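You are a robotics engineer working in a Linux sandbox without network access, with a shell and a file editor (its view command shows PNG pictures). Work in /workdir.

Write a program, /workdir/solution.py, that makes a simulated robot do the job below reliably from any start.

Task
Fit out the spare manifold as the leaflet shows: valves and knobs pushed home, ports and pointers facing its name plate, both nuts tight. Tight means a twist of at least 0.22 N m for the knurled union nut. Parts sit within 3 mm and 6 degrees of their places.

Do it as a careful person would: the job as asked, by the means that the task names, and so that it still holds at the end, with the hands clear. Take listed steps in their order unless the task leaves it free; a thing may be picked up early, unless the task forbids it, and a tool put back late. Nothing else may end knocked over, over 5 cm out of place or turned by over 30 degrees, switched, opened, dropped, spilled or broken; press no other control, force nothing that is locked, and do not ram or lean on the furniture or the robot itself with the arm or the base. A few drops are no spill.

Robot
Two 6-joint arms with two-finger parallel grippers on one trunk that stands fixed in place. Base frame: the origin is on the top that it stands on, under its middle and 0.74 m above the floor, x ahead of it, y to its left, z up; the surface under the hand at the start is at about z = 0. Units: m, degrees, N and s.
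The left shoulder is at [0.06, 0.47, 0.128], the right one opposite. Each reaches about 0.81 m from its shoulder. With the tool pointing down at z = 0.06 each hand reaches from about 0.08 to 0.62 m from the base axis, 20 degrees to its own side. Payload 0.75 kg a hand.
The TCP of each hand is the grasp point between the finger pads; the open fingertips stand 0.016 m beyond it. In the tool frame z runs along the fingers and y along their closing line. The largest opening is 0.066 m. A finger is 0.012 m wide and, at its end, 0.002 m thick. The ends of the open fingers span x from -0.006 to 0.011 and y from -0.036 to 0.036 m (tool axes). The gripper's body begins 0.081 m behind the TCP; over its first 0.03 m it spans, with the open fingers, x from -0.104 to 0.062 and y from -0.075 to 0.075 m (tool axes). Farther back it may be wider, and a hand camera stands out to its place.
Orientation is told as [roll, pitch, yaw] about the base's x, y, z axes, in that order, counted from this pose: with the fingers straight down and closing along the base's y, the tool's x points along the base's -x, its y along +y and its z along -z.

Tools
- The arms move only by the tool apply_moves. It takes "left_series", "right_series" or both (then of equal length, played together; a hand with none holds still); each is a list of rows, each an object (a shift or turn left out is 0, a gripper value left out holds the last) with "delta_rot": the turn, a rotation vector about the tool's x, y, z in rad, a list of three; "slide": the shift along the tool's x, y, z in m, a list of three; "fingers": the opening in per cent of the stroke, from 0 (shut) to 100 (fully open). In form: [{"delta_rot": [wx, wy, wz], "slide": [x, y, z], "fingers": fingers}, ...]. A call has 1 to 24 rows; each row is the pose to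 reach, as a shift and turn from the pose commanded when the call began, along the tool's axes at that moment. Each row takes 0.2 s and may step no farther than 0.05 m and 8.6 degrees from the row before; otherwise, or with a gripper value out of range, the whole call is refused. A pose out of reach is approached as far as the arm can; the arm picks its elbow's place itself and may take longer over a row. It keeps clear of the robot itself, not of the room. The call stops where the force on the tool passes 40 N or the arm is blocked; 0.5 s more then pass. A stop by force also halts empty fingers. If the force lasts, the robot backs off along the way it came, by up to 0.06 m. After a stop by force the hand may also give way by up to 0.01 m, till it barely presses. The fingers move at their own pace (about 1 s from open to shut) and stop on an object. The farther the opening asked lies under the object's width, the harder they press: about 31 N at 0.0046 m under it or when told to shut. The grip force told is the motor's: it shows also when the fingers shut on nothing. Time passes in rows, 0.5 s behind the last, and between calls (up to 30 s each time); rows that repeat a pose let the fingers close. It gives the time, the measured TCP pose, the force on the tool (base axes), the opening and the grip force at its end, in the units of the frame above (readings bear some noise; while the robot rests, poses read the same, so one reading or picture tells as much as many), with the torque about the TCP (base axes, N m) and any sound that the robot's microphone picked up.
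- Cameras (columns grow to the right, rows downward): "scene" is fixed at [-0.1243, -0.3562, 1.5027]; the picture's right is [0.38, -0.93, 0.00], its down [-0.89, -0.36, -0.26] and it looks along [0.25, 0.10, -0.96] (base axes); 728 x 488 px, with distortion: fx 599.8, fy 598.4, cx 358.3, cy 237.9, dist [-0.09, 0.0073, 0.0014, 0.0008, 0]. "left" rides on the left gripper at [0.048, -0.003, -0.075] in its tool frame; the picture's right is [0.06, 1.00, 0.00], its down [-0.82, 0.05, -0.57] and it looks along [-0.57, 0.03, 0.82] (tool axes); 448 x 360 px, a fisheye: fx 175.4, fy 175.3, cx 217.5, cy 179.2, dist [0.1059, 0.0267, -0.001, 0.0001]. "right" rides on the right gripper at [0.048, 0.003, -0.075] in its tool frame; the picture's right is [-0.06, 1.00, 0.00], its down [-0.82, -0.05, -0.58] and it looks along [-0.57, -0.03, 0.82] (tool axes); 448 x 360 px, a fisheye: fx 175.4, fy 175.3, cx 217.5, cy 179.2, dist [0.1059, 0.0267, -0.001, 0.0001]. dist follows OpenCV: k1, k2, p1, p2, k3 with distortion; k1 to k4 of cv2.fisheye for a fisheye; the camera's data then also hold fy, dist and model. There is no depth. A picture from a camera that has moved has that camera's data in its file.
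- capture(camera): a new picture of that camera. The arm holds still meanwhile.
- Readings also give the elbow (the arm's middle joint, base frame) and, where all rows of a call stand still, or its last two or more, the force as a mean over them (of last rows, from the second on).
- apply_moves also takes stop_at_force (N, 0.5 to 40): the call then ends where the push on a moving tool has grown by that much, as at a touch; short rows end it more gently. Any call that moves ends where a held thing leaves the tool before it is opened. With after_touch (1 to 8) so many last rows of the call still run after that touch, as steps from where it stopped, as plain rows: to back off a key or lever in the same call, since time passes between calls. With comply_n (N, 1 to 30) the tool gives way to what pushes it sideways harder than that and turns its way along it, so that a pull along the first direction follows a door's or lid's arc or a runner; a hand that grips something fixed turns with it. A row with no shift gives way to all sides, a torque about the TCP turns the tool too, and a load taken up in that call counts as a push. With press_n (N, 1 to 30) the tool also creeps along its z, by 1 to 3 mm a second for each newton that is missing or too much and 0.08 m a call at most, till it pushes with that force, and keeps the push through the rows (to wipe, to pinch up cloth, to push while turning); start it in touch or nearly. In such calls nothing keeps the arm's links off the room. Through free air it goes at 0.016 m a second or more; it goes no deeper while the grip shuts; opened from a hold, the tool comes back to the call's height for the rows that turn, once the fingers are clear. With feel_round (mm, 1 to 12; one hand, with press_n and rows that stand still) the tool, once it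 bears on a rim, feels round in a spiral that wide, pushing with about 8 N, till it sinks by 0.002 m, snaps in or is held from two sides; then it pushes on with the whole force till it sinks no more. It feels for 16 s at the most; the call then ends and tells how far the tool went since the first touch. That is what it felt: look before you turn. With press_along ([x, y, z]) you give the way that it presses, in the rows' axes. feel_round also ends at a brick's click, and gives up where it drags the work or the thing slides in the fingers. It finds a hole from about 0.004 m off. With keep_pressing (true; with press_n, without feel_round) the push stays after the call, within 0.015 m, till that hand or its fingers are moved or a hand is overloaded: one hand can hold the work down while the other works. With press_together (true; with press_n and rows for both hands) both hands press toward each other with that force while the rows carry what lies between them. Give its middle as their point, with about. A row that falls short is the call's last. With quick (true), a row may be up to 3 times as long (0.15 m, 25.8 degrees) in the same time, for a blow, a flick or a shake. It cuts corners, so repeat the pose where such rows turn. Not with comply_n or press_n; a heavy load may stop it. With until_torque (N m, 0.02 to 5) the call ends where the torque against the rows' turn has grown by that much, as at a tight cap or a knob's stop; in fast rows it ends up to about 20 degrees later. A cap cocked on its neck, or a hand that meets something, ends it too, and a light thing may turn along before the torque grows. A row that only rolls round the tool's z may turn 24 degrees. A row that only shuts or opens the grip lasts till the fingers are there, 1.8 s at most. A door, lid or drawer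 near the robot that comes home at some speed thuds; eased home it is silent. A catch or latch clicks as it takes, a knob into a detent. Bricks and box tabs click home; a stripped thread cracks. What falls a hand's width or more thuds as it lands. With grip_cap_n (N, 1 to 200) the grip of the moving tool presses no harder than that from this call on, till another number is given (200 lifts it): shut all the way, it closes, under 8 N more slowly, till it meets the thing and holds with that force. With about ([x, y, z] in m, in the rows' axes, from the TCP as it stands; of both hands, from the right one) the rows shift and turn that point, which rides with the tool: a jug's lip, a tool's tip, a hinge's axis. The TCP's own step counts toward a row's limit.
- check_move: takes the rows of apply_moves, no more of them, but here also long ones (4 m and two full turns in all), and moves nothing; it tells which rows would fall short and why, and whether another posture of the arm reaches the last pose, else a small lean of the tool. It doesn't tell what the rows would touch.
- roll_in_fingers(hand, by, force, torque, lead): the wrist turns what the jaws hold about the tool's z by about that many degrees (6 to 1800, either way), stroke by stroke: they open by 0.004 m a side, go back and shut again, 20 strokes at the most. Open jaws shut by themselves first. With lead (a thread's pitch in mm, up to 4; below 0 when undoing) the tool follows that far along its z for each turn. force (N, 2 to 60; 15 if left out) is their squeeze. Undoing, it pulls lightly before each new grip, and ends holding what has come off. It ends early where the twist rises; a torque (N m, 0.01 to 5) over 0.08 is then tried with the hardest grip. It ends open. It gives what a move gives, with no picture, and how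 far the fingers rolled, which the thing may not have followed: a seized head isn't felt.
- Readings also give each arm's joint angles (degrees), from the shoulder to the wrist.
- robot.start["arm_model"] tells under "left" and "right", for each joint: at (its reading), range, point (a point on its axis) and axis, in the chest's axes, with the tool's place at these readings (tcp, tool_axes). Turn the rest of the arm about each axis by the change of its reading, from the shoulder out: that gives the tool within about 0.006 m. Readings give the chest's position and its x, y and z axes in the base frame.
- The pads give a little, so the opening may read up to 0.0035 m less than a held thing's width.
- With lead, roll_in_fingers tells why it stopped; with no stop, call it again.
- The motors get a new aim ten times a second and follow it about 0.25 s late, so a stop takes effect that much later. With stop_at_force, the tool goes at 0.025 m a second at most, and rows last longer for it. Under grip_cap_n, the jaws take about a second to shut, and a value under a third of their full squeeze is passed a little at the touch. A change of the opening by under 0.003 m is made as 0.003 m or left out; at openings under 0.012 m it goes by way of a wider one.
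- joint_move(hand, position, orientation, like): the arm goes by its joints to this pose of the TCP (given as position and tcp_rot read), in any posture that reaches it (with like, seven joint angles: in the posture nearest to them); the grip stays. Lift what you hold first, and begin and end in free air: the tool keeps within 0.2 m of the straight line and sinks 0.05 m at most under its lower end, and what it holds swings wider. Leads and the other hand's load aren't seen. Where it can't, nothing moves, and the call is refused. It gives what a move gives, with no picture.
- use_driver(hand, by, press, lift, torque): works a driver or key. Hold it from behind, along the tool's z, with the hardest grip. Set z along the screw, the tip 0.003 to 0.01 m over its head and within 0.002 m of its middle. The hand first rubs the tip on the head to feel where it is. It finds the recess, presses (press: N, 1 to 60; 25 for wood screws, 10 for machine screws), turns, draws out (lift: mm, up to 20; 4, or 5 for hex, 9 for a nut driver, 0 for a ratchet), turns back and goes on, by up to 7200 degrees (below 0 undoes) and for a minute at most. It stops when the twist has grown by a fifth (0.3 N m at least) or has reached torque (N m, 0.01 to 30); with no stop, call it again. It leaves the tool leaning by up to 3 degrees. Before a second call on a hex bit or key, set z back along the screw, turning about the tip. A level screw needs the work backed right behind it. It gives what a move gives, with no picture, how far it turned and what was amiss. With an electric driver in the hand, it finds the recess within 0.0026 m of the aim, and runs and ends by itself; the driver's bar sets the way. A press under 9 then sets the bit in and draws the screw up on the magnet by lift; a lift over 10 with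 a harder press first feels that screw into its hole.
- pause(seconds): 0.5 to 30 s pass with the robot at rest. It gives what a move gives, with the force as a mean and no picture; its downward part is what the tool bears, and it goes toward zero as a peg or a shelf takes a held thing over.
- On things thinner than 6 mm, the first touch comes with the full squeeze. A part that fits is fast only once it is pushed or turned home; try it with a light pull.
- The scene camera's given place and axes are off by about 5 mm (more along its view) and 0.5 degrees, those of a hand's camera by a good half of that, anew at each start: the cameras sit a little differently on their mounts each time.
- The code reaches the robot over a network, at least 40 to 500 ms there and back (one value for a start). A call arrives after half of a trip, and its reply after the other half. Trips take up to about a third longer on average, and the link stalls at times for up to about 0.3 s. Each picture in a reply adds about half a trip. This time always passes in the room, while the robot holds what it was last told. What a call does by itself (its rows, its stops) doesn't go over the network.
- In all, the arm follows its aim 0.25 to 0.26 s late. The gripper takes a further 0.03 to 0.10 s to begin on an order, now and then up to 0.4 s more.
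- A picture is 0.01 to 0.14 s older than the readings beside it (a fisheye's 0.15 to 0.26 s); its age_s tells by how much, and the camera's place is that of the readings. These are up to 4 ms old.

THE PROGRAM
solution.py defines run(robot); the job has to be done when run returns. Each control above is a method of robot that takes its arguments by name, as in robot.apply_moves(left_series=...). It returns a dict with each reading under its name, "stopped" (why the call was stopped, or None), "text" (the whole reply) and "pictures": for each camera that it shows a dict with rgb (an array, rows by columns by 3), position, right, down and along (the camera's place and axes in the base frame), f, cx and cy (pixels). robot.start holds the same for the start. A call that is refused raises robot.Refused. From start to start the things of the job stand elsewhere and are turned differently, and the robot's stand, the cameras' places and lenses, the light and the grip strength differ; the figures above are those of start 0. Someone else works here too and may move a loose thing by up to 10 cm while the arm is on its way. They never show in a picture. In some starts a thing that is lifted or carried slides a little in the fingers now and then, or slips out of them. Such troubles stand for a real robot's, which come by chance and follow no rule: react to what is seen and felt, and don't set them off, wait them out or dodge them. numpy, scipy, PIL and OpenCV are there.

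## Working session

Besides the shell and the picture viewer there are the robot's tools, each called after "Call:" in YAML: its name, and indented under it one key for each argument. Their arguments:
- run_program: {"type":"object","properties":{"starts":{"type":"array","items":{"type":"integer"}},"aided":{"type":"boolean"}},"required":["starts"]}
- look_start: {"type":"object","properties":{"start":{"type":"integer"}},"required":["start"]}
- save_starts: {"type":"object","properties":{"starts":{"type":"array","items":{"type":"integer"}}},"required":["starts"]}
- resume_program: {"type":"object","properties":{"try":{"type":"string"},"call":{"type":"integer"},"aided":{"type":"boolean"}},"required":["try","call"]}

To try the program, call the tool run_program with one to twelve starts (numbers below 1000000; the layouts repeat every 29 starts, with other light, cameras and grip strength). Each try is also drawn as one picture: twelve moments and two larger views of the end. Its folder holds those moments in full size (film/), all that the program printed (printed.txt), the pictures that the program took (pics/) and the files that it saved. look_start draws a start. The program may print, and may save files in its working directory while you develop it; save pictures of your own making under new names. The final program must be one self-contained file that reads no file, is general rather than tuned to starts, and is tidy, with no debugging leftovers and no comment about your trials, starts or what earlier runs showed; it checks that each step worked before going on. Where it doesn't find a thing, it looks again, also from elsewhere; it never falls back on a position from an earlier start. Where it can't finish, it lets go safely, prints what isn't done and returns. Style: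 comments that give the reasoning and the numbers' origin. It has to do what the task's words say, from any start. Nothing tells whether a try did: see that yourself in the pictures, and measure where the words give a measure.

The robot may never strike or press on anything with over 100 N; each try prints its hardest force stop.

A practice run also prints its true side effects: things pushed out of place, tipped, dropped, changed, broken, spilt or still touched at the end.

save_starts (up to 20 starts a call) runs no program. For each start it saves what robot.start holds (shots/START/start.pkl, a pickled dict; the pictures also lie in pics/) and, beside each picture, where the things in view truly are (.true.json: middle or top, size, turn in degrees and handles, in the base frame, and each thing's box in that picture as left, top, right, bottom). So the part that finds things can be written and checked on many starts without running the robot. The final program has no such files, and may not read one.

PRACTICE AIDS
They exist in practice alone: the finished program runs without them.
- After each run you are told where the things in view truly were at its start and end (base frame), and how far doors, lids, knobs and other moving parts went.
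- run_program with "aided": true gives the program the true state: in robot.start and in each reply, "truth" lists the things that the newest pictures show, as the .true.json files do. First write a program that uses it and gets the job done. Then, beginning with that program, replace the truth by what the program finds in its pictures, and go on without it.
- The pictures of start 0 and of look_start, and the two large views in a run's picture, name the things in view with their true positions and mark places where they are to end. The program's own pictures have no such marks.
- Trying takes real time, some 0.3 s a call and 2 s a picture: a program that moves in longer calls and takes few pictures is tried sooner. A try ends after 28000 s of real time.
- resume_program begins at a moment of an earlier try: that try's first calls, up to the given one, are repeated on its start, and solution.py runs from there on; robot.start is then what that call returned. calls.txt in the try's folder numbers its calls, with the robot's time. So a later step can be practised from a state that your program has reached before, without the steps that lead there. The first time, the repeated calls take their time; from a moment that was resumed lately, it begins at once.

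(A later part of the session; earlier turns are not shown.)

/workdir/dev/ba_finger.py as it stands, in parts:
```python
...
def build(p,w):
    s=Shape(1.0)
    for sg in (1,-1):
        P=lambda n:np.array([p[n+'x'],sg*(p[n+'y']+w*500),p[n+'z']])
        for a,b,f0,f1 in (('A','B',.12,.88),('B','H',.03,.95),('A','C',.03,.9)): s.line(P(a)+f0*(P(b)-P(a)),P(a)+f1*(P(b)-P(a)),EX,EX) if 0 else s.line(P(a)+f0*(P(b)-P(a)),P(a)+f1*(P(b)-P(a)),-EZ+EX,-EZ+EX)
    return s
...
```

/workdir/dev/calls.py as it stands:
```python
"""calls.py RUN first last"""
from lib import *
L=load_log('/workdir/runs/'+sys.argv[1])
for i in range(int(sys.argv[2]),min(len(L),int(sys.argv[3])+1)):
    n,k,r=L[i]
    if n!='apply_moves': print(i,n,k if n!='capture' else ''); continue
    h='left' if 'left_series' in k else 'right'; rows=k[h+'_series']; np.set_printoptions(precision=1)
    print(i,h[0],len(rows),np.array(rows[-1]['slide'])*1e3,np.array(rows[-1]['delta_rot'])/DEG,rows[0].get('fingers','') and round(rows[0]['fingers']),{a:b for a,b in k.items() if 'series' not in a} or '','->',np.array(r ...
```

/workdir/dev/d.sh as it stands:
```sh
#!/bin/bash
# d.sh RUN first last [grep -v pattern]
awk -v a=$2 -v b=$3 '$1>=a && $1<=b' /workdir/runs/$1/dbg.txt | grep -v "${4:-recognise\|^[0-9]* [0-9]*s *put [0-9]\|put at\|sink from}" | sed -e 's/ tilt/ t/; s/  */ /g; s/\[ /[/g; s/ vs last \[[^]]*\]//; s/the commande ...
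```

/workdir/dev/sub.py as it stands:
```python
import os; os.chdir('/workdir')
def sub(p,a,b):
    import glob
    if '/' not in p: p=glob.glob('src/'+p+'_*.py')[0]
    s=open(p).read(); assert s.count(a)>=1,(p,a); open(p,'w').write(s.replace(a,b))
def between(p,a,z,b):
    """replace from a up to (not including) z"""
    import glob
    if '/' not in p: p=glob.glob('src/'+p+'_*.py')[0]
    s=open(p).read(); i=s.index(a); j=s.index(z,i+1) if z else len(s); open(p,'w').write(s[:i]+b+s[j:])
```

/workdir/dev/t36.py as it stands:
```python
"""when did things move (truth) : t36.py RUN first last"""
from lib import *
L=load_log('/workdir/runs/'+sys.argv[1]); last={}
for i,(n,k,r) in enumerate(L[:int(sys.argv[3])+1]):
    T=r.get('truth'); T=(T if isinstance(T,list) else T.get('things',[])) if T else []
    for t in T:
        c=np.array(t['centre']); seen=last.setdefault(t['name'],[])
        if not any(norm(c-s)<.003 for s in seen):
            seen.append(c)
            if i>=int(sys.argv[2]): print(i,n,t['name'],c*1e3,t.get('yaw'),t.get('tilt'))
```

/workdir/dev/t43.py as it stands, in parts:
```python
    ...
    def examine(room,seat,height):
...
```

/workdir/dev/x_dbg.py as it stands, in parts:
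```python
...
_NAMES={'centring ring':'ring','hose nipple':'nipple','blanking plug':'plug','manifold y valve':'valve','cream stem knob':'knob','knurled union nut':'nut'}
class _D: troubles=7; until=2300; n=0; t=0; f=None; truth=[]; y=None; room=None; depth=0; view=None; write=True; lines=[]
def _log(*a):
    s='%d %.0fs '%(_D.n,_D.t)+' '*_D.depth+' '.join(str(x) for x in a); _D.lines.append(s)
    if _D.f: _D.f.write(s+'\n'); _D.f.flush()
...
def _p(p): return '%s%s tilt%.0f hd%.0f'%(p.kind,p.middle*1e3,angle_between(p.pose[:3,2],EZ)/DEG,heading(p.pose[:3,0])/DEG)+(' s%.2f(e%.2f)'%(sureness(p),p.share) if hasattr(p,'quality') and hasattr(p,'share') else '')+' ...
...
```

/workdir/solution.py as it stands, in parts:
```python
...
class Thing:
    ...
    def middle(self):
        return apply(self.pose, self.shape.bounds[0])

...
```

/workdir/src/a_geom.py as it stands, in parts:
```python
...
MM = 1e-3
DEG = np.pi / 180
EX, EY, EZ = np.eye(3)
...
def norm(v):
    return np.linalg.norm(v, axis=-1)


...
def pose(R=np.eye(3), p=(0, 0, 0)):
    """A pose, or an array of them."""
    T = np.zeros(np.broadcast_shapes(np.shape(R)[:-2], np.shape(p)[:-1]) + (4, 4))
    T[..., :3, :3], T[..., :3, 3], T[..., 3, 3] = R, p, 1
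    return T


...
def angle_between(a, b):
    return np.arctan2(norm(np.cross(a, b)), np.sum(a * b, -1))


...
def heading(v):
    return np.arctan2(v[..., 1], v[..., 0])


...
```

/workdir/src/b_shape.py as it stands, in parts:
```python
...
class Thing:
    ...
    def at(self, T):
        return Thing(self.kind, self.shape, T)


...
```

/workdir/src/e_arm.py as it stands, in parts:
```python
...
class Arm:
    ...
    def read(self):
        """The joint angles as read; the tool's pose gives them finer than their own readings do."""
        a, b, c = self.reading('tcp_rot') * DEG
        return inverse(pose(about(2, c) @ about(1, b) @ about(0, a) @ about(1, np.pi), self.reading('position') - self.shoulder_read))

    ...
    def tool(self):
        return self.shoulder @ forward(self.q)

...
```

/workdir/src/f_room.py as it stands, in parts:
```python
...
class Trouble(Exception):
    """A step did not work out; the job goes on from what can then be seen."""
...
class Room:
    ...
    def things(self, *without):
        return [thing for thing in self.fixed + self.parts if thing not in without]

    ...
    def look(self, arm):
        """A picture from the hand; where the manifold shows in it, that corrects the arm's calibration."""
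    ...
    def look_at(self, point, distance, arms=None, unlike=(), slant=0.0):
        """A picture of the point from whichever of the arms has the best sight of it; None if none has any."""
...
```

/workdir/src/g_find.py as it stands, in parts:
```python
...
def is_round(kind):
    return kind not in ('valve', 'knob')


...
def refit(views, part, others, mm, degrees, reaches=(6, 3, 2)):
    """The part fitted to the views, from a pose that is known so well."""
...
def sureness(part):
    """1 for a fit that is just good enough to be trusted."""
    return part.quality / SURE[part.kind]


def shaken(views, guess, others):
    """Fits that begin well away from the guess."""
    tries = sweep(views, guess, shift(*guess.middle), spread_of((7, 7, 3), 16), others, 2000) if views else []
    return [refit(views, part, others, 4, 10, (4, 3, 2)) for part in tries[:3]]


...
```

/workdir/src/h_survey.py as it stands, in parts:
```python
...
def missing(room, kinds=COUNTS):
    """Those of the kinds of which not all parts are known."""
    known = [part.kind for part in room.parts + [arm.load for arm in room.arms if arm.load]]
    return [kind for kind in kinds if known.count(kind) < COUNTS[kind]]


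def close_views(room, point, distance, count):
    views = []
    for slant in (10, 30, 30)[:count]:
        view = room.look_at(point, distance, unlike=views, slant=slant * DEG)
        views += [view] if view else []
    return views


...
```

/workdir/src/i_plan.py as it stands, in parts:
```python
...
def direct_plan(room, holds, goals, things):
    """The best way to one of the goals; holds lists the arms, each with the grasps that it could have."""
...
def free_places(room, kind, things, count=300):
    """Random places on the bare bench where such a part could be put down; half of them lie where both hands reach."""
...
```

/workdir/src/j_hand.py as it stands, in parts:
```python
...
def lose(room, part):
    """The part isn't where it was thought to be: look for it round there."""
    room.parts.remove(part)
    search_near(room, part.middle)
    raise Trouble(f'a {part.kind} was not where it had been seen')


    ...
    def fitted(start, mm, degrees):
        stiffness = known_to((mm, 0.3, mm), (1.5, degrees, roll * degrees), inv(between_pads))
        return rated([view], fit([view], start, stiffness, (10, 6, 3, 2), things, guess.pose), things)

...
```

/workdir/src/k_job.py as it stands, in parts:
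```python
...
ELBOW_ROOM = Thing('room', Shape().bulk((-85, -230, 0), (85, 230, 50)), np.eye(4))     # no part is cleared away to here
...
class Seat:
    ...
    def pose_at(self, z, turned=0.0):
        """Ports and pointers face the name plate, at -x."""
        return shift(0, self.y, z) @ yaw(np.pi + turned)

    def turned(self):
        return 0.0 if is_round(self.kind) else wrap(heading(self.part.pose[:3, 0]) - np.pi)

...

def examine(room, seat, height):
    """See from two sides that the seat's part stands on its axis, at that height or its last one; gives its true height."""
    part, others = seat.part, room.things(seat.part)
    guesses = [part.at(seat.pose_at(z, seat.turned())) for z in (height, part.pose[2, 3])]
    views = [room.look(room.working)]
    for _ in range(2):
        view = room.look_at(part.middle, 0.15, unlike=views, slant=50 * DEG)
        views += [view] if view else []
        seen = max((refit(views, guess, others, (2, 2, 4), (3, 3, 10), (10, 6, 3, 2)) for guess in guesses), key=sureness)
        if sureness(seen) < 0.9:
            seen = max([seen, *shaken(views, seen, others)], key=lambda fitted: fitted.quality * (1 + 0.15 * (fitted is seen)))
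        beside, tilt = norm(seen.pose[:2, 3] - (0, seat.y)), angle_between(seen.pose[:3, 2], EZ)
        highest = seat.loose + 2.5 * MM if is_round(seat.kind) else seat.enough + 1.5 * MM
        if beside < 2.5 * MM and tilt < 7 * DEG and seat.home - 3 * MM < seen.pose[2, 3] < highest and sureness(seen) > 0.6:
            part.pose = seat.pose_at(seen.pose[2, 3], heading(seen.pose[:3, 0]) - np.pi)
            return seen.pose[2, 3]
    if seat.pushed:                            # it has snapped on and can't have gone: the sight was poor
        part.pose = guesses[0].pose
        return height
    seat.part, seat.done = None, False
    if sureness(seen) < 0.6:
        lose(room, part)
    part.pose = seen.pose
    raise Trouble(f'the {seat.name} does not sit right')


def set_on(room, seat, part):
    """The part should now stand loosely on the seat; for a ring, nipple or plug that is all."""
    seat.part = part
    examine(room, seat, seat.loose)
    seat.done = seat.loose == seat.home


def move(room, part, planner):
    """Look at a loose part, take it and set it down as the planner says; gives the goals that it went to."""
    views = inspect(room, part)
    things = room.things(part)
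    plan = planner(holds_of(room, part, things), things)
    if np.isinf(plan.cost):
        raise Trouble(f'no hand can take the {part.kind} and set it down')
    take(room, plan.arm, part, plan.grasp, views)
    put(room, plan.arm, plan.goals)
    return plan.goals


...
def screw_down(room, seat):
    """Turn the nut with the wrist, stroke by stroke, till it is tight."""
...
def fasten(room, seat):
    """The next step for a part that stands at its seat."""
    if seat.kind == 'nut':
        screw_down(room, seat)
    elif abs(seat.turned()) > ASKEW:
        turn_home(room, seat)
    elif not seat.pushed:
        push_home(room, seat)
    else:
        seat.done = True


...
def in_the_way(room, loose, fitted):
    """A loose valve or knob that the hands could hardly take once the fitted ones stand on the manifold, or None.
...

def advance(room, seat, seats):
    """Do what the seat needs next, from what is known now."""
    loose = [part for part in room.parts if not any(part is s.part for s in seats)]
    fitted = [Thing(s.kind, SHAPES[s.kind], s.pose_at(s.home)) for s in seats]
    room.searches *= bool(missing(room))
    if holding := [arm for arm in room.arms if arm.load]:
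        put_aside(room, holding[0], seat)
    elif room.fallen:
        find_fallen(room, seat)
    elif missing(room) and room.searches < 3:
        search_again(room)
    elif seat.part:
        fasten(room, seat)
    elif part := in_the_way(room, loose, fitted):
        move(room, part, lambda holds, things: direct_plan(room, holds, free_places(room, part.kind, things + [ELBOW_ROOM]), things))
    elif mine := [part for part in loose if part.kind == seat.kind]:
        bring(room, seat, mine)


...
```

```bash
cd /workdir/dev && cat > /tmp/e.py <<'EOF'
from sub import *
between('k','def examine(room, seat, height):','def move(room', '''def examine(room, seat, height):
    """See from two sides that the seat's part stands on its axis, at that height or its last one; gives its true height."""
    part, others = seat.part, room.things(seat.part)
    guesses = [part.at(seat.pose_at(z, seat.turned())) for z in (height, part.pose[2, 3])]
    # A nipple or plug stands 4 mm lower if the ring under it is missing.
    lowest = seat.home - (2 if seat.loose == seat.home else 3) * MM
    highest = seat.loose + 2.5 * MM if is_round(seat.kind) else seat.enough + 1.5 * MM
    at_hand = norm(room.working.tool[:3, 3] - part.middle) < 0.15
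    views = [room.look(room.working)] if at_hand else close_views(room, part.middle, 0.15, 1)
    for _ in range(2):
        view = room.look_at(part.middle, 0.15, unlike=views, slant=50 * DEG)
        views += [view] if view else []
        seen = max((refit(views, guess, others, (2, 2, 4), (3, 3, 10), (10, 6, 3, 2)) for guess in guesses), key=sureness)
        if sureness(seen) < 0.9:
            seen = max([seen, *shaken(views, seen, others)], key=lambda fitted: fitted.quality * (1 + 0.15 * (fitted is seen)))
        beside, tilt = norm(seen.pose[:2, 3] - (0, seat.y)), angle_between(seen.pose[:3, 2], EZ)
        if beside < 2.5 * MM and tilt < 7 * DEG and lowest < seen.pose[2, 3] < highest and sureness(seen) > 0.6:
            part.pose = seat.pose_at(seen.pose[2, 3], heading(seen.pose[:3, 0]) - np.pi)
            return seen.pose[2, 3]
    if seat.pushed:                            # it has snapped on and can't have gone: the sight was poor
        part.pose = guesses[0].pose
        return height
    seat.part, seat.done = None, False
    if seat.under and (sureness(seen) < 0.6 or seen.pose[2, 3] < lowest):
        seat.under.done = False                # the part under it may have gone too, and is looked at again
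    if sureness(seen) < 0.6:
        lose(room, part)
    part.pose = seen.pose
    raise Trouble(f'the {seat.name} does not sit right')


def set_on(room, seat, part):
    """The part should now stand loosely on the seat; for a ring, nipple or plug that is all."""
    if seat.kind == 'nut':                     # what it is to clamp must still be there
        examine(room, seat.under, seat.under.home)
    seat.part = part
    examine(room, seat, seat.loose)
    seat.done = seat.loose == seat.home


''')
sub('k','''    if seat.kind == 'nut':
        screw_down(room, seat)
''','''    if seat.loose == seat.home:
        set_on(room, seat, seat.part)
    elif seat.kind == 'nut':
        screw_down(room, seat)
''')
sub('k','''def advance(room, seat, seats):''','''def covering(seat, loose):
    """A loose part of another kind that stands over the seat, or None; a nut has to come off first."""
    over = [part for part in loose if part.kind != seat.kind and norm(part.middle - (0, seat.y, seat.home + 0.01)) < 0.03]
    return max(over, key=lambda part: part.kind == 'nut', default=None)


def clear_away(room, part):
    move(room, part, lambda holds, things: direct_plan(room, holds, free_places(room, part.kind, things + [ELBOW_ROOM]), things))


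def advance(room, seat, seats):''')
sub('k','''    elif seat.part:
        fasten(room, seat)
    elif part := in_the_way(room, loose, fitted):
        move(room, part, lambda holds, things: direct_plan(room, holds, free_places(room, part.kind, things + [ELBOW_ROOM]), things))
''','''    elif part := covering(seat, loose):
        clear_away(room, part)
    elif seat.part:
        fasten(room, seat)
    elif part := in_the_way(room, loose, fitted):
        clear_away(room, part)
''')
EOF
python -c "import sys; sys.path.insert(0,'.'); exec(open('/tmp/e.py').read())"; cat x_only.py | head -40; grep -n "def take" -A26 ../src/j_hand.py | head -3
```

```text
_MS=make_seats
def make_seats():
    S=_MS()
    for s in S: s.done=s.kind not in('valve','knob')
    return S
65:def take(room, arm, part, grasp, views):
66-    """Grip the part and lift it. The last look, along the fingers, leaves little of the arm's errors between hand and part."""
67-    others = room.things(part)
```

```bash
cd /workdir && cat dev/build.py && cat > dev/x_fault.py <<'EOF'
_MS=make_seats
def make_seats(): return _MS()[:6]
_BR=bring; _faked=set()
def bring(room,seat,loose):
    pick=int(abs(room.arms[0].base[1,3])*1e4)%2
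    fake=(('left centring ring','blanking plug'),('right centring ring','hose nipple'))[pick]
    if seat.name in fake and seat.name not in _faked:
        _faked.add(seat.name); p=max(loose,key=lambda p:abs(p.middle[0])); _log('FAKE',seat.name,_p(p))
        p.pose=seat.pose_at(seat.home); seat.part=p; seat.done=True
    else: _BR(room,seat,loose)
EOF
cat dev/x_dbg.py dev/x_fault.py > /tmp/x_both.py; python dev/build.py /tmp/x_both.py && sed -i 's/troubles=7; until=2300/troubles=14; until=1800/' solution.py && python -c "import ast;ast.parse(open('solution.py').read())"
```

```text
"""build.py [extra files]: concatenates src/*.py (+ extras) into solution.py"""
import sys,glob
parts=[open(f).read().strip('\n') for f in sorted(glob.glob('/workdir/src/*.py'))+sys.argv[1:]]
open('/workdir/solution.py','w').write('\n\n\n'.join(parts)+'\n')
```

Call:
run_program:
  starts: [112,105,110,113]
  aided: true

```text
start 112: the program ran to its end; ended at 942 s after 506 calls; force stops 1, the hardest at 47 N; side effects: none; picture: runs/028_start112/film.png
truly, at the start (base frame, m): centring ring middle [0.223, -0.022, 0.012], turned -157.0 degrees; hose nipple middle [0.378, -0.26, 0.02], turned -35.0 degrees; centring ring middle [0.382, -0.2, 0.006], turned 18.0 degrees; blanking plug middle [0.161, -0.316, 0.02], turned -90.0 degrees; manifold y valve middle [0.081, -0.665, 0.015], turned 128.0 degrees; cream stem knob middle [0.3, -0.097, 0.012], turned 12.0 degrees; manifold y valve middle [0.426, -0.57, 0.018], turned 115.0 degrees; cream stem knob middle [0.189, -0.23, 0.012], turned -15.0 degrees; manifold y valve middle [0.43, -0.443, 0.015], turned -92.0 degrees; cream stem knob middle [0.411, 0.112, 0.012], turned -25.0 degrees; manifold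 y valve middle [0.498, -0.752, 0.019], turned -84.0 degrees; cream stem knob middle [0.437, -0.171, 0.013], turned 123.0 degrees; knurled union nut middle [0.143, 0.051, 0.013], turned -24.0 degrees; knurled union nut middle [0.061, -0.103, 0.013], turned 86.0 degrees; black thumb nut middle [0.285, 0.294, 0.124], turned -90.0 degrees; red clamp bar middle [0.285, 0.25, 0.109], turned -90.0 degrees
truly, at the end (base frame, m): hose nipple middle [0.28, -0.159, 0.114], turned 161.0 degrees; blanking plug middle [0.28, -0.482, 0.114], turned -135.0 degrees; manifold y valve middle [0.081, -0.665, 0.015], turned 128.0 degrees; cream stem knob middle [0.3, -0.097, 0.012], turned 12.0 degrees; manifold y valve middle [0.426, -0.57, 0.018], turned 115.0 degrees; cream stem knob middle [0.189, -0.23, 0.012], turned -15.0 degrees; manifold y valve middle [0.43, -0.443, 0.015], turned -92.0 degrees; cream stem knob middle [0.411, 0.112, 0.012], turned -25.0 degrees; manifold y valve middle [0.498, -0.752, 0.019], turned -84.0 degrees; cream stem knob middle [0.437, -0.171, 0.013], turned 123.0 degrees; knurled union nut middle [0.28, -0.158, 0.092], turned 95.0 degrees; knurled union nut middle [0.28, -0.482, 0.092], turned 0.0 degrees; black thumb nut middle [0.285, 0.294, 0.124], turned -90.0 degrees; red clamp bar middle [0.285, 0.25, 0.109], turned -90.0 degrees; clear trap hood middle [0.285, 0.25, 0.068], turned -90.0 degrees; black thumb nut middle [0.285, 0.206, 0.124], turned -90.0 degrees
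3 troubles; The manifold is fitted out.; t 942 cpu 93 s, 300 MB

start 105: the program ran to its end; ended at 936 s after 557 calls; force stops 0; side effects: none; picture: runs/028_start105/film.png
truly, at the start (base frame, m): centring ring middle [0.387, 0.035, 0.006], turned 176.0 degrees; hose nipple middle [0.348, 0.343, 0.023], turned 79.0 degrees; centring ring middle [0.091, 0.307, 0.006], turned -94.0 degrees; blanking plug middle [0.465, -0.015, 0.02], turned 29.0 degrees; manifold y valve middle [0.152, -0.326, 0.018], turned -137.0 degrees; cream stem knob middle [0.447, 0.07, 0.012], turned -96.0 degrees; manifold y valve middle [0.458, -0.443, 0.015], turned -113.0 degrees; cream stem knob middle [0.154, 0.017, 0.012], turned -18.0 degrees; manifold y valve middle [0.378, -0.05, 0.015], turned 144.0 degrees; cream stem knob middle [0.383, 0.094, 0.013], turned -87.0 degrees; manifold y valve middle [0.388, -0.175, 0.015], turned 15.0 degrees; cream stem knob middle [0.545, 0.167, 0.013], turned 3.0 degrees; knurled union nut middle [0.593, 0.27, 0.013], turned 120.0 degrees; knurled union nut middle [0.164, 0.126, 0.013], turned 164.0 degrees; fittings board middle [0.335, 0.27, 0.015], turned -90.0 degrees; valve board middle [0.283, -0.328, 0.011], turned -88.0 degrees
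truly, at the end (base frame, m): hose nipple middle [0.28, 0.142, 0.114], turned -57.0 degrees; blanking plug middle [0.28, -0.182, 0.114], turned -139.0 degrees; manifold y valve middle [0.152, -0.326, 0.018], turned -137.0 degrees; cream stem knob middle [0.447, 0.07, 0.012], turned -96.0 degrees; manifold y valve middle [0.458, -0.443, 0.015], turned -113.0 degrees; cream stem knob middle [0.154, 0.017, 0.012], turned -18.0 degrees; manifold y valve middle [0.437, -0.072, 0.015], turned 154.0 degrees; cream stem knob middle [0.383, 0.094, 0.013], turned -87.0 degrees; manifold y valve middle [0.388, -0.175, 0.015], turned 15.0 degrees; cream stem knob middle [0.545, 0.167, 0.013], turned 3.0 degrees; knurled union nut middle [0.28, -0.182, 0.092], turned 121.0 degrees; knurled union nut middle [0.28, 0.142, 0.092], turned 151.0 degrees; black thumb nut middle [0.285, 0.506, 0.124], turned -90.0 degrees; red clamp bar middle [0.285, 0.55, 0.109], turned -90.0 degrees; clear trap hood middle [0.285, 0.55, 0.068], turned -90.0 degrees; brown cartridge middle [0.285, 0.55, 0.061], turned -90.0 degrees
4 troubles; The manifold is fitted out.; t 936 cpu 111 s, 319 MB

start 110: the program ran to its end; ended at 978 s after 554 calls; force stops 0; side effects: none; picture: runs/028_start110/film.png
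truly, at the start (base frame, m): centring ring middle [0.091, 0.165, 0.006], turned -157.0 degrees; hose nipple middle [0.609, 0.183, 0.02], turned -131.0 degrees; centring ring middle [0.123, 0.068, 0.006], turned 53.0 degrees; blanking plug middle [0.478, 0.082, 0.02], turned -28.0 degrees; manifold y valve middle [0.412, -0.253, 0.015], turned -92.0 degrees; cream stem knob middle [0.202, 0.153, 0.02], turned -146.0 degrees; manifold y valve middle [0.255, -0.492, 0.02], turned -13.0 degrees; cream stem knob middle [0.505, 0.226, 0.012], turned -156.0 degrees; manifold y valve middle [0.425, -0.13, 0.015], turned -27.0 degrees; cream stem knob middle [0.415, -0.022, 0.012], turned -177.0 degrees; manifold y valve middle [0.31, -0.354, 0.02], turned 148.0 degrees; cream stem knob middle [0.367, 0.093, 0.012], turned -36.0 degrees; knurled union nut middle [0.147, 0.347, 0.013], turned -174.0 degrees; knurled union nut middle [0.416, 0.051, 0.013], turned 9.0 degrees; fittings board middle [0.333, 0.226, 0.015], turned -90.0 degrees; new cartridge middle [0.275, 0.35, 0.028], turned -90.0 degrees
truly, at the end (base frame, m): hose nipple middle [0.281, 0.092, 0.114], turned -96.0 degrees; blanking plug middle [0.279, -0.232, 0.114], turned -165.0 degrees; manifold y valve middle [0.412, -0.253, 0.015], turned -92.0 degrees; cream stem knob middle [0.202, 0.153, 0.02], turned -146.0 degrees; manifold y valve middle [0.255, -0.492, 0.02], turned -13.0 degrees; cream stem knob middle [0.505, 0.226, 0.012], turned -156.0 degrees; manifold y valve middle [0.425, -0.13, 0.015], turned -27.0 degrees; cream stem knob middle [0.415, -0.022, 0.012], turned -177.0 degrees; manifold y valve middle [0.31, -0.354, 0.02], turned 148.0 degrees; cream stem knob middle [0.367, 0.093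, 0.012], turned -36.0 degrees; knurled union nut middle [0.28, 0.092, 0.092], turned 21.0 degrees; knurled union nut middle [0.28, -0.232, 0.092], turned 59.0 degrees; black thumb nut middle [0.285, 0.456, 0.124], turned -90.0 degrees; black thumb nut middle [0.285, 0.544, 0.124], turned -90.0 degrees; red clamp bar middle [0.285, 0.5, 0.109], turned -90.0 degrees; clear trap hood middle [0.285, 0.5, 0.068], turned -90.0 degrees
4 troubles; The manifold is fitted out.; t 978 cpu 101 s, 305 MB

start 113: the program ran to its end; ended at 1075 s after 621 calls; force stops 0; side effects: none; picture: runs/028_start113/film.png
truly, at the start (base frame, m): centring ring middle [0.297, 0.305, 0.012], turned 149.0 degrees; hose nipple middle [0.52, 0.283, 0.02], turned 88.0 degrees; centring ring middle [0.389, 0.373, 0.006], turned 46.0 degrees; blanking plug middle [0.189, 0.148, 0.02], turned -168.0 degrees; manifold y valve middle [0.568, -0.326, 0.017], turned 1.0 degrees; cream stem knob middle [0.17, 0.097, 0.012], turned 128.0 degrees; manifold y valve middle [0.415, -0.182, 0.015], turned 168.0 degrees; cream stem knob middle [0.411, 0.073, 0.012], turned 111.0 degrees; manifold y valve middle [0.425, -0.047, 0.015], turned -163.0 degrees; cream stem knob middle [0.269, 0.244, 0.018], turned -108.0 degrees; manifold y valve middle [0.509, -0.409, 0.021], turned -148.0 degrees; cream stem knob middle [0.35, 0.063, 0.012], turned -25.0 degrees; knurled union nut middle [0.427, 0.162, 0.013], turned 126.0 degrees; knurled union nut middle [0.331, -0.072, 0.017], turned 162.0 degrees; leaflet middle [0.608, 0.002, 0.133], turned -92.0 degrees; fittings board middle [0.335, 0.27, 0.015], turned -90.0 degrees
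truly, at the end (base frame, m): centring ring middle [0.28, -0.182, 0.092], turned 3.0 degrees; hose nipple middle [0.28, 0.142, 0.114], turned -20.0 degrees; blanking plug middle [0.28, -0.182, 0.114], turned 87.0 degrees; manifold y valve middle [0.568, -0.326, 0.017], turned 1.0 degrees; cream stem knob middle [0.17, 0.097, 0.012], turned 128.0 degrees; manifold y valve middle [0.415, -0.182, 0.015], turned 168.0 degrees; cream stem knob middle [0.411, 0.073, 0.012], turned 111.0 degrees; manifold y valve middle [0.425, -0.047, 0.015], turned -163.0 degrees; cream stem knob middle [0.269, 0.244, 0.018], turned -108.0 degrees; manifold y valve middle [0.509, -0.409, 0.021], turned -148.0 degrees; cream stem knob middle [0.35, 0.063, 0.012], turned -25.0 degrees; knurled union nut middle [0.28, 0.142, 0.092], turned -86.0 degrees; knurled union nut middle [0.28, -0.182, 0.092], turned -134.0 degrees; black thumb nut middle [0.285, 0.506, 0.124], turned -90.0 degrees; red clamp bar middle [0.285, 0.55, 0.109], turned -90.0 degrees; clear trap hood middle [0.285, 0.55, 0.068], turned -90.0 degrees
6 troubles; The manifold is fitted out.; t 1075 cpu 132 s, 312 MB
```

```bash
cd /workdir && for r in runs/028_*; do echo $r; grep -E "PRINT|STOPPED|LOSE|put aside|search again|FAKE|STAGE" $r/dbg.txt | grep -v "sank and\|torque grew" | cut -c1-170; done
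```

```text
runs/028_start105
80 140s FAKE right centring ring ring[107.6  55.2   6.4] tilt0 hd0 s1.47(e0.83) err[0.6 0.2 0.4] tt0 ty176
80 140s FAKE hose nipple nipple[ 68.1 364.8  22. ] tilt19 hd-6 s1.06(e0.53) err[ 0.1  1.8 -1. ] tt19 ty79
106 178s PRINT blanking plug: the blanking plug does not sit right
115 201s STAGE
127 217s  LOSE ring[   0.  -162.1   92. ] tilt0 hd180 s1.47(e0.83) err[-107.  -217.1   86. ] tt0 ty176
127 217s PRINT right centring ring: a ring was not where it had been seen
127 217s == search again
195 303s  LOSE valve[ 98.7 -30.3  14.4] tilt89 hd144 s1.48(e0.81) err[-58.3  21.7  -0.6] tt90 ty154
203 314s PRINT blanking plug: a valve was not where it had been seen
259 400s  LOSE nipple[ -0.  162.1 114. ] tilt0 hd180 s1.06(e0.53) err[ -68.  -200.9   91. ] tt19 ty79
287 449s PRINT left union nut: a nipple was not where it had been seen
287 449s == search again
340 531s STAGE
557 936s PRINT The manifold is fitted out.
runs/028_start110
59 123s FAKE left centring ring ring[-188.8  235.2    5.5] tilt1 hd-12 s1.02(e0.67) err[ 0.2  0.2 -0.5] tt0 ty-157
111 209s PRINT hose nipple: the hose nipple does not sit right
121 238s STAGE
133 256s  LOSE ring[  0.  162.1  92. ] tilt0 hd180 s1.02(e0.67) err[189.  -72.9  86. ] tt0 ty-157
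133 256s PRINT left centring ring: a ring was not where it had been seen
133 256s == search again
205 358s  LOSE nipple[-158.9   91.3   19.1] tilt0 hd113 s0.98(e0.46) err[ 41.1 -30.7  -0.9] tt0 ty128
211 366s PRINT hose nipple: a nipple was not where it had been seen
235 404s FAKE blanking plug plug[198.6 152.6  20. ] tilt0 hd0 s1.41(e0.75) err[ 0.6  0.6 -0. ] tt0 ty-28
361 640s  LOSE plug[  -0.  -162.1  114. ] tilt0 hd180 s1.41(e0.75) err[-198.  -314.1   94. ] tt0 ty-28
361 640s PRINT right union nut: a plug was not where it had been seen
361 640s == search again
416 722s STAGE
554 978s PRINT The manifold is fitted out.
runs/028_start112
55 88s FAKE left centring ring ring[102.4 119.7   6.7] tilt1 hd0 s1.31(e0.79) err[ 0.4 -0.3  0.7] tt0 ty18
102 187s PRINT hose nipple: the hose nipple does not sit right
111 213s STAGE
123 231s  LOSE ring[  0.  162.1  92. ] tilt0 hd180 s1.31(e0.79) err[-102.    42.1   86. ] tt0 ty18
123 231s PRINT left centring ring: a ring was not where it had been seen
123 231s == search again
211 364s FAKE blanking plug plug[-119.2    4.5   19.8] tilt1 hd-0 s1.44(e0.76) err[-0.2  0.5 -0.2] tt0 ty-90
331 604s  LOSE plug[  -0.  -162.1  114. ] tilt0 hd180 s1.44(e0.76) err[ 119.  -166.1   94. ] tt0 ty-90
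331 604s PRINT right union nut: a plug was not where it had been seen
331 604s == search again
384 696s  STOPPED stopped in row 3 (right hand): the force on the tool passed its limit at 47 N (the readings are from after the stop); the commanded pose is now the meas
385 696s STAGE
506 942s PRINT The manifold is fitted out.
runs/028_start113
77 146s FAKE right centring ring ring[ 17.5 325.8  12.4] tilt1 hd0 s1.57(e0.80) err[0.5 0.8 0.4] tt0 ty149
77 146s FAKE hose nipple nipple[239.5 303.2  19.1] tilt1 hd0 s1.24(e0.58) err[-0.5  0.2 -0.9] tt0 ty88
84 161s   LOSE plug[-91.6 168.2  19.9] tilt1 hd0 s1.42(e0.76) err[ 35.4 -43.8  -0.1] tt0 ty-169
92 179s PRINT blanking plug: a plug was not where it had been seen
121 223s PRINT blanking plug: the blanking plug does not sit right
132 253s STAGE
146 275s  LOSE ring[   0.  -162.1   92. ] tilt0 hd180 s1.57(e0.80) err[   0.  -324.1    0. ] tt0 ty-56
146 275s PRINT right centring ring: a ring was not where it had been seen
146 275s == search again
199 372s  STAGE
219 405s   STOPPED stopped in row 4 (right hand): the held thing left the tool; the commanded pose is now the measured one
219 405s PRINT right centring ring: the right arm was stopped on its way
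219 405s == put aside
219 405s PRINT right centring ring: a ring slipped out of the fingers
335 560s  LOSE nipple[ -0.  162.1 114. ] tilt0 hd180 s1.24(e0.58) err[-240.  -140.9   94. ] tt0 ty88
335 560s PRINT left union nut: a nipple was not where it had been seen
335 560s == search again
392 652s STAGE
621 1075s PRINT The manifold is fitted out.
```

```bash
cd /workdir && export OMP_NUM_THREADS=1; W=210 dev/d.sh 028_start112 374 400 xxx; python dev/calls.py 028_start112 377 392 | cut -c1-200; python dev/t36.py 028_start112 376 400
```

```text
375 recognise nut[0. -162.5 99.3] t1 hd-30 s0.81(e0.73) err[0. -0.5 1.3] tt0 ty56
377 recognise nut[-0. -162.4 99.2] t0 hd-30 s1.06(e0.76) err[-0. -0.4 1.2] tt0 ty56
377 take right nut[-0. -162.4 99.2] t0 hd-30 s1.40(e0.85) err[-0. -0.4 1.2] tt0 ty56 band [0. 0. 15.] lean 0 cost 0.0 toolz [0. 0. -1.]
380 last look nut[-0.3 -162.1 99.5] t1 hd-30 s1.32(e0.72) err[-0.3 -0.1 1.5] tt0 ty56
382 closed in [0.4 0.4 -0.7 0.1 0.2 -0. ] q [-3.4 -20.9 134.1 0.5 66.4 -107.9]
384 STOPPED stopped in row 3 (right hand): the force on the tool passed its limit at 47 N (the readings are from after the stop); 
385 held w38.6 vs plan [-0.2 0.1 1.3 0. -0.6 0.1] nut[0.1 -162.2 103.8] t1 hd-30 s1.35(e0.71) err[-0.9 -0.2 1.8] tt0 ty56
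385 STAGE
386 anchor moved [0.1 -0.2 -0.3] in 1.5 s
390 held w38.6 vs plan [-0.2 0.1 1.3 0. -0.6 0.1] nut[-135.8 386.5 26.9] t0 hd-56 s1.18(e0.62) err[0.2 0.5 1.9] tt1 ty30
391 sink from [-0.1 -1. 3.5] q [79.8 45.8 57. -0.1 78. 1.8]
392 sunk [0.1 -0.2 2.1] F [0. 0.7 9.3] w38.6
394 == fasten right centring ring turned 0.0 False
399 examine right centring ring z91.8 xy [0.1 0.1] ring[0.1 -162. 91.8] t3 hd180 s1.43(e0.74) err[0.1 -0. -0.2] tt0 ty-130 2
399 == bring blanking plug
377 capture 
378 r 21 [-1.2 20.4 29.7] [ -12.1   21.3 -148.8] 85  -> [ 279.2 -479.3  164.3] F [-6.9 -0.3 -3.8] Tz -0.02 w 0.0561   
379 r 1 [-0.  0.  0.] [-0.  0.  0.] 85  -> [ 279.4 -479.3  164.4] F [-6.4 -1.5 -2.8] Tz -0.02 w 0.0561   
380 capture 
381 r 2 [-1.7  2.6 27. ] [-0.5 -0.9  0.4]   -> [ 278.5 -477.8  141.9] F [ 0.2 -0.4  5.8] Tz 0.0 w 0.0561   
382 r 4 [ 0.9 -0.4 32. ] [-0.  0. -0.]   -> [ 278.2 -477.9  110.7] F [1.  1.2 5.2] Tz 0.0 w 0.0561   
383 r 1 [0. 0. 0.] [0. 0. 0.] 0.0  -> [ 278.8 -477.8  109.9] F [-4.2 -0.8  5.8] Tz 0.0 w 0.0389   
384 r 6 [  0.6  -1.2 -60.1] [2.1 0.7 0.1]   -> [ 279.1 -477.8  115.1] F [0.1 1.4 3.4] Tz 0.02 w 0.0386 stopped in row 3 (right hand): the force on the tool passed its limit at 47 N (the readings are f
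385 capture 
386 joint_move {'hand': 'right', 'position': [0.28110584807253236, -0.47791136919103766, 0.11887719362498278], 'orientation': [0.04435952892177355, -1.3255617532432888, 104.62179698428825], 'like': [-
387 r 5 [  21.   -76.4 -151.1] [-0.3  0.1 -0.1]   -> [ 359.5 -481.7  264.3] F [-7.9  0.3 -6.2] Tz 0.04 w 0.0386   
388 r 21 [-559.6   34.6  219.8] [ 0.1  1.9 25.5]   -> [183.   48.6  54.2] F [ -4.2 -16.4  -0.7] Tz -0.01 w 0.0386   
389 r 2 [-7.5 35.5 14.9] [0.1 0.1 1.2]   -> [150.6  63.2  39.1] F [ -2.4 -17.7  -0.5] Tz 0.03 w 0.0386   
390 capture 
391 r 1 [ 4.1  0.9 15.8] [-0.4  1.1  0. ]   -> [149.   62.1  28.2] F [1.8 3.4 4.3] Tz 0.01 w 0.0386   
392 r 2 [-0.2 -1.5  4.5] [-0. -0. -0.]   -> [149.2  62.9  26.8] F [0.  0.7 9.3] Tz 0.01 w 0.0386   
387 apply_moves knurled union nut [ 360. -486.  251.] 56.0 1
388 apply_moves knurled union nut [177.  52.  40.] 31.0 1
389 apply_moves knurled union nut [144.  66.  25.] 30.0 1
391 apply_moves knurled union nut [143.  65.  14.] 30.0 2
```

```bash
cd /workdir && cat > dev/mk.sh <<'EOF'
#!/bin/bash
cd /workdir && python dev/build.py dev/x_dbg.py && sed -i 's/troubles=7; until=2300/troubles=14; until=2800/' solution.py && python -c "import ast;ast.parse(open('solution.py').read())"
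EOF
cat > dev/tr.sh <<'EOF'
#!/bin/bash
for r in /workdir/runs/$1_*; do echo ${r##*/}; grep -E "PRINT|STOPPED|put aside|search again|Error" $r/dbg.txt | grep -v "sank and\|torque grew\|fitted out" | cut -c1-170; done
EOF
chmod +x dev/mk.sh dev/tr.sh; dev/mk.sh
```

```text
(no output)
```

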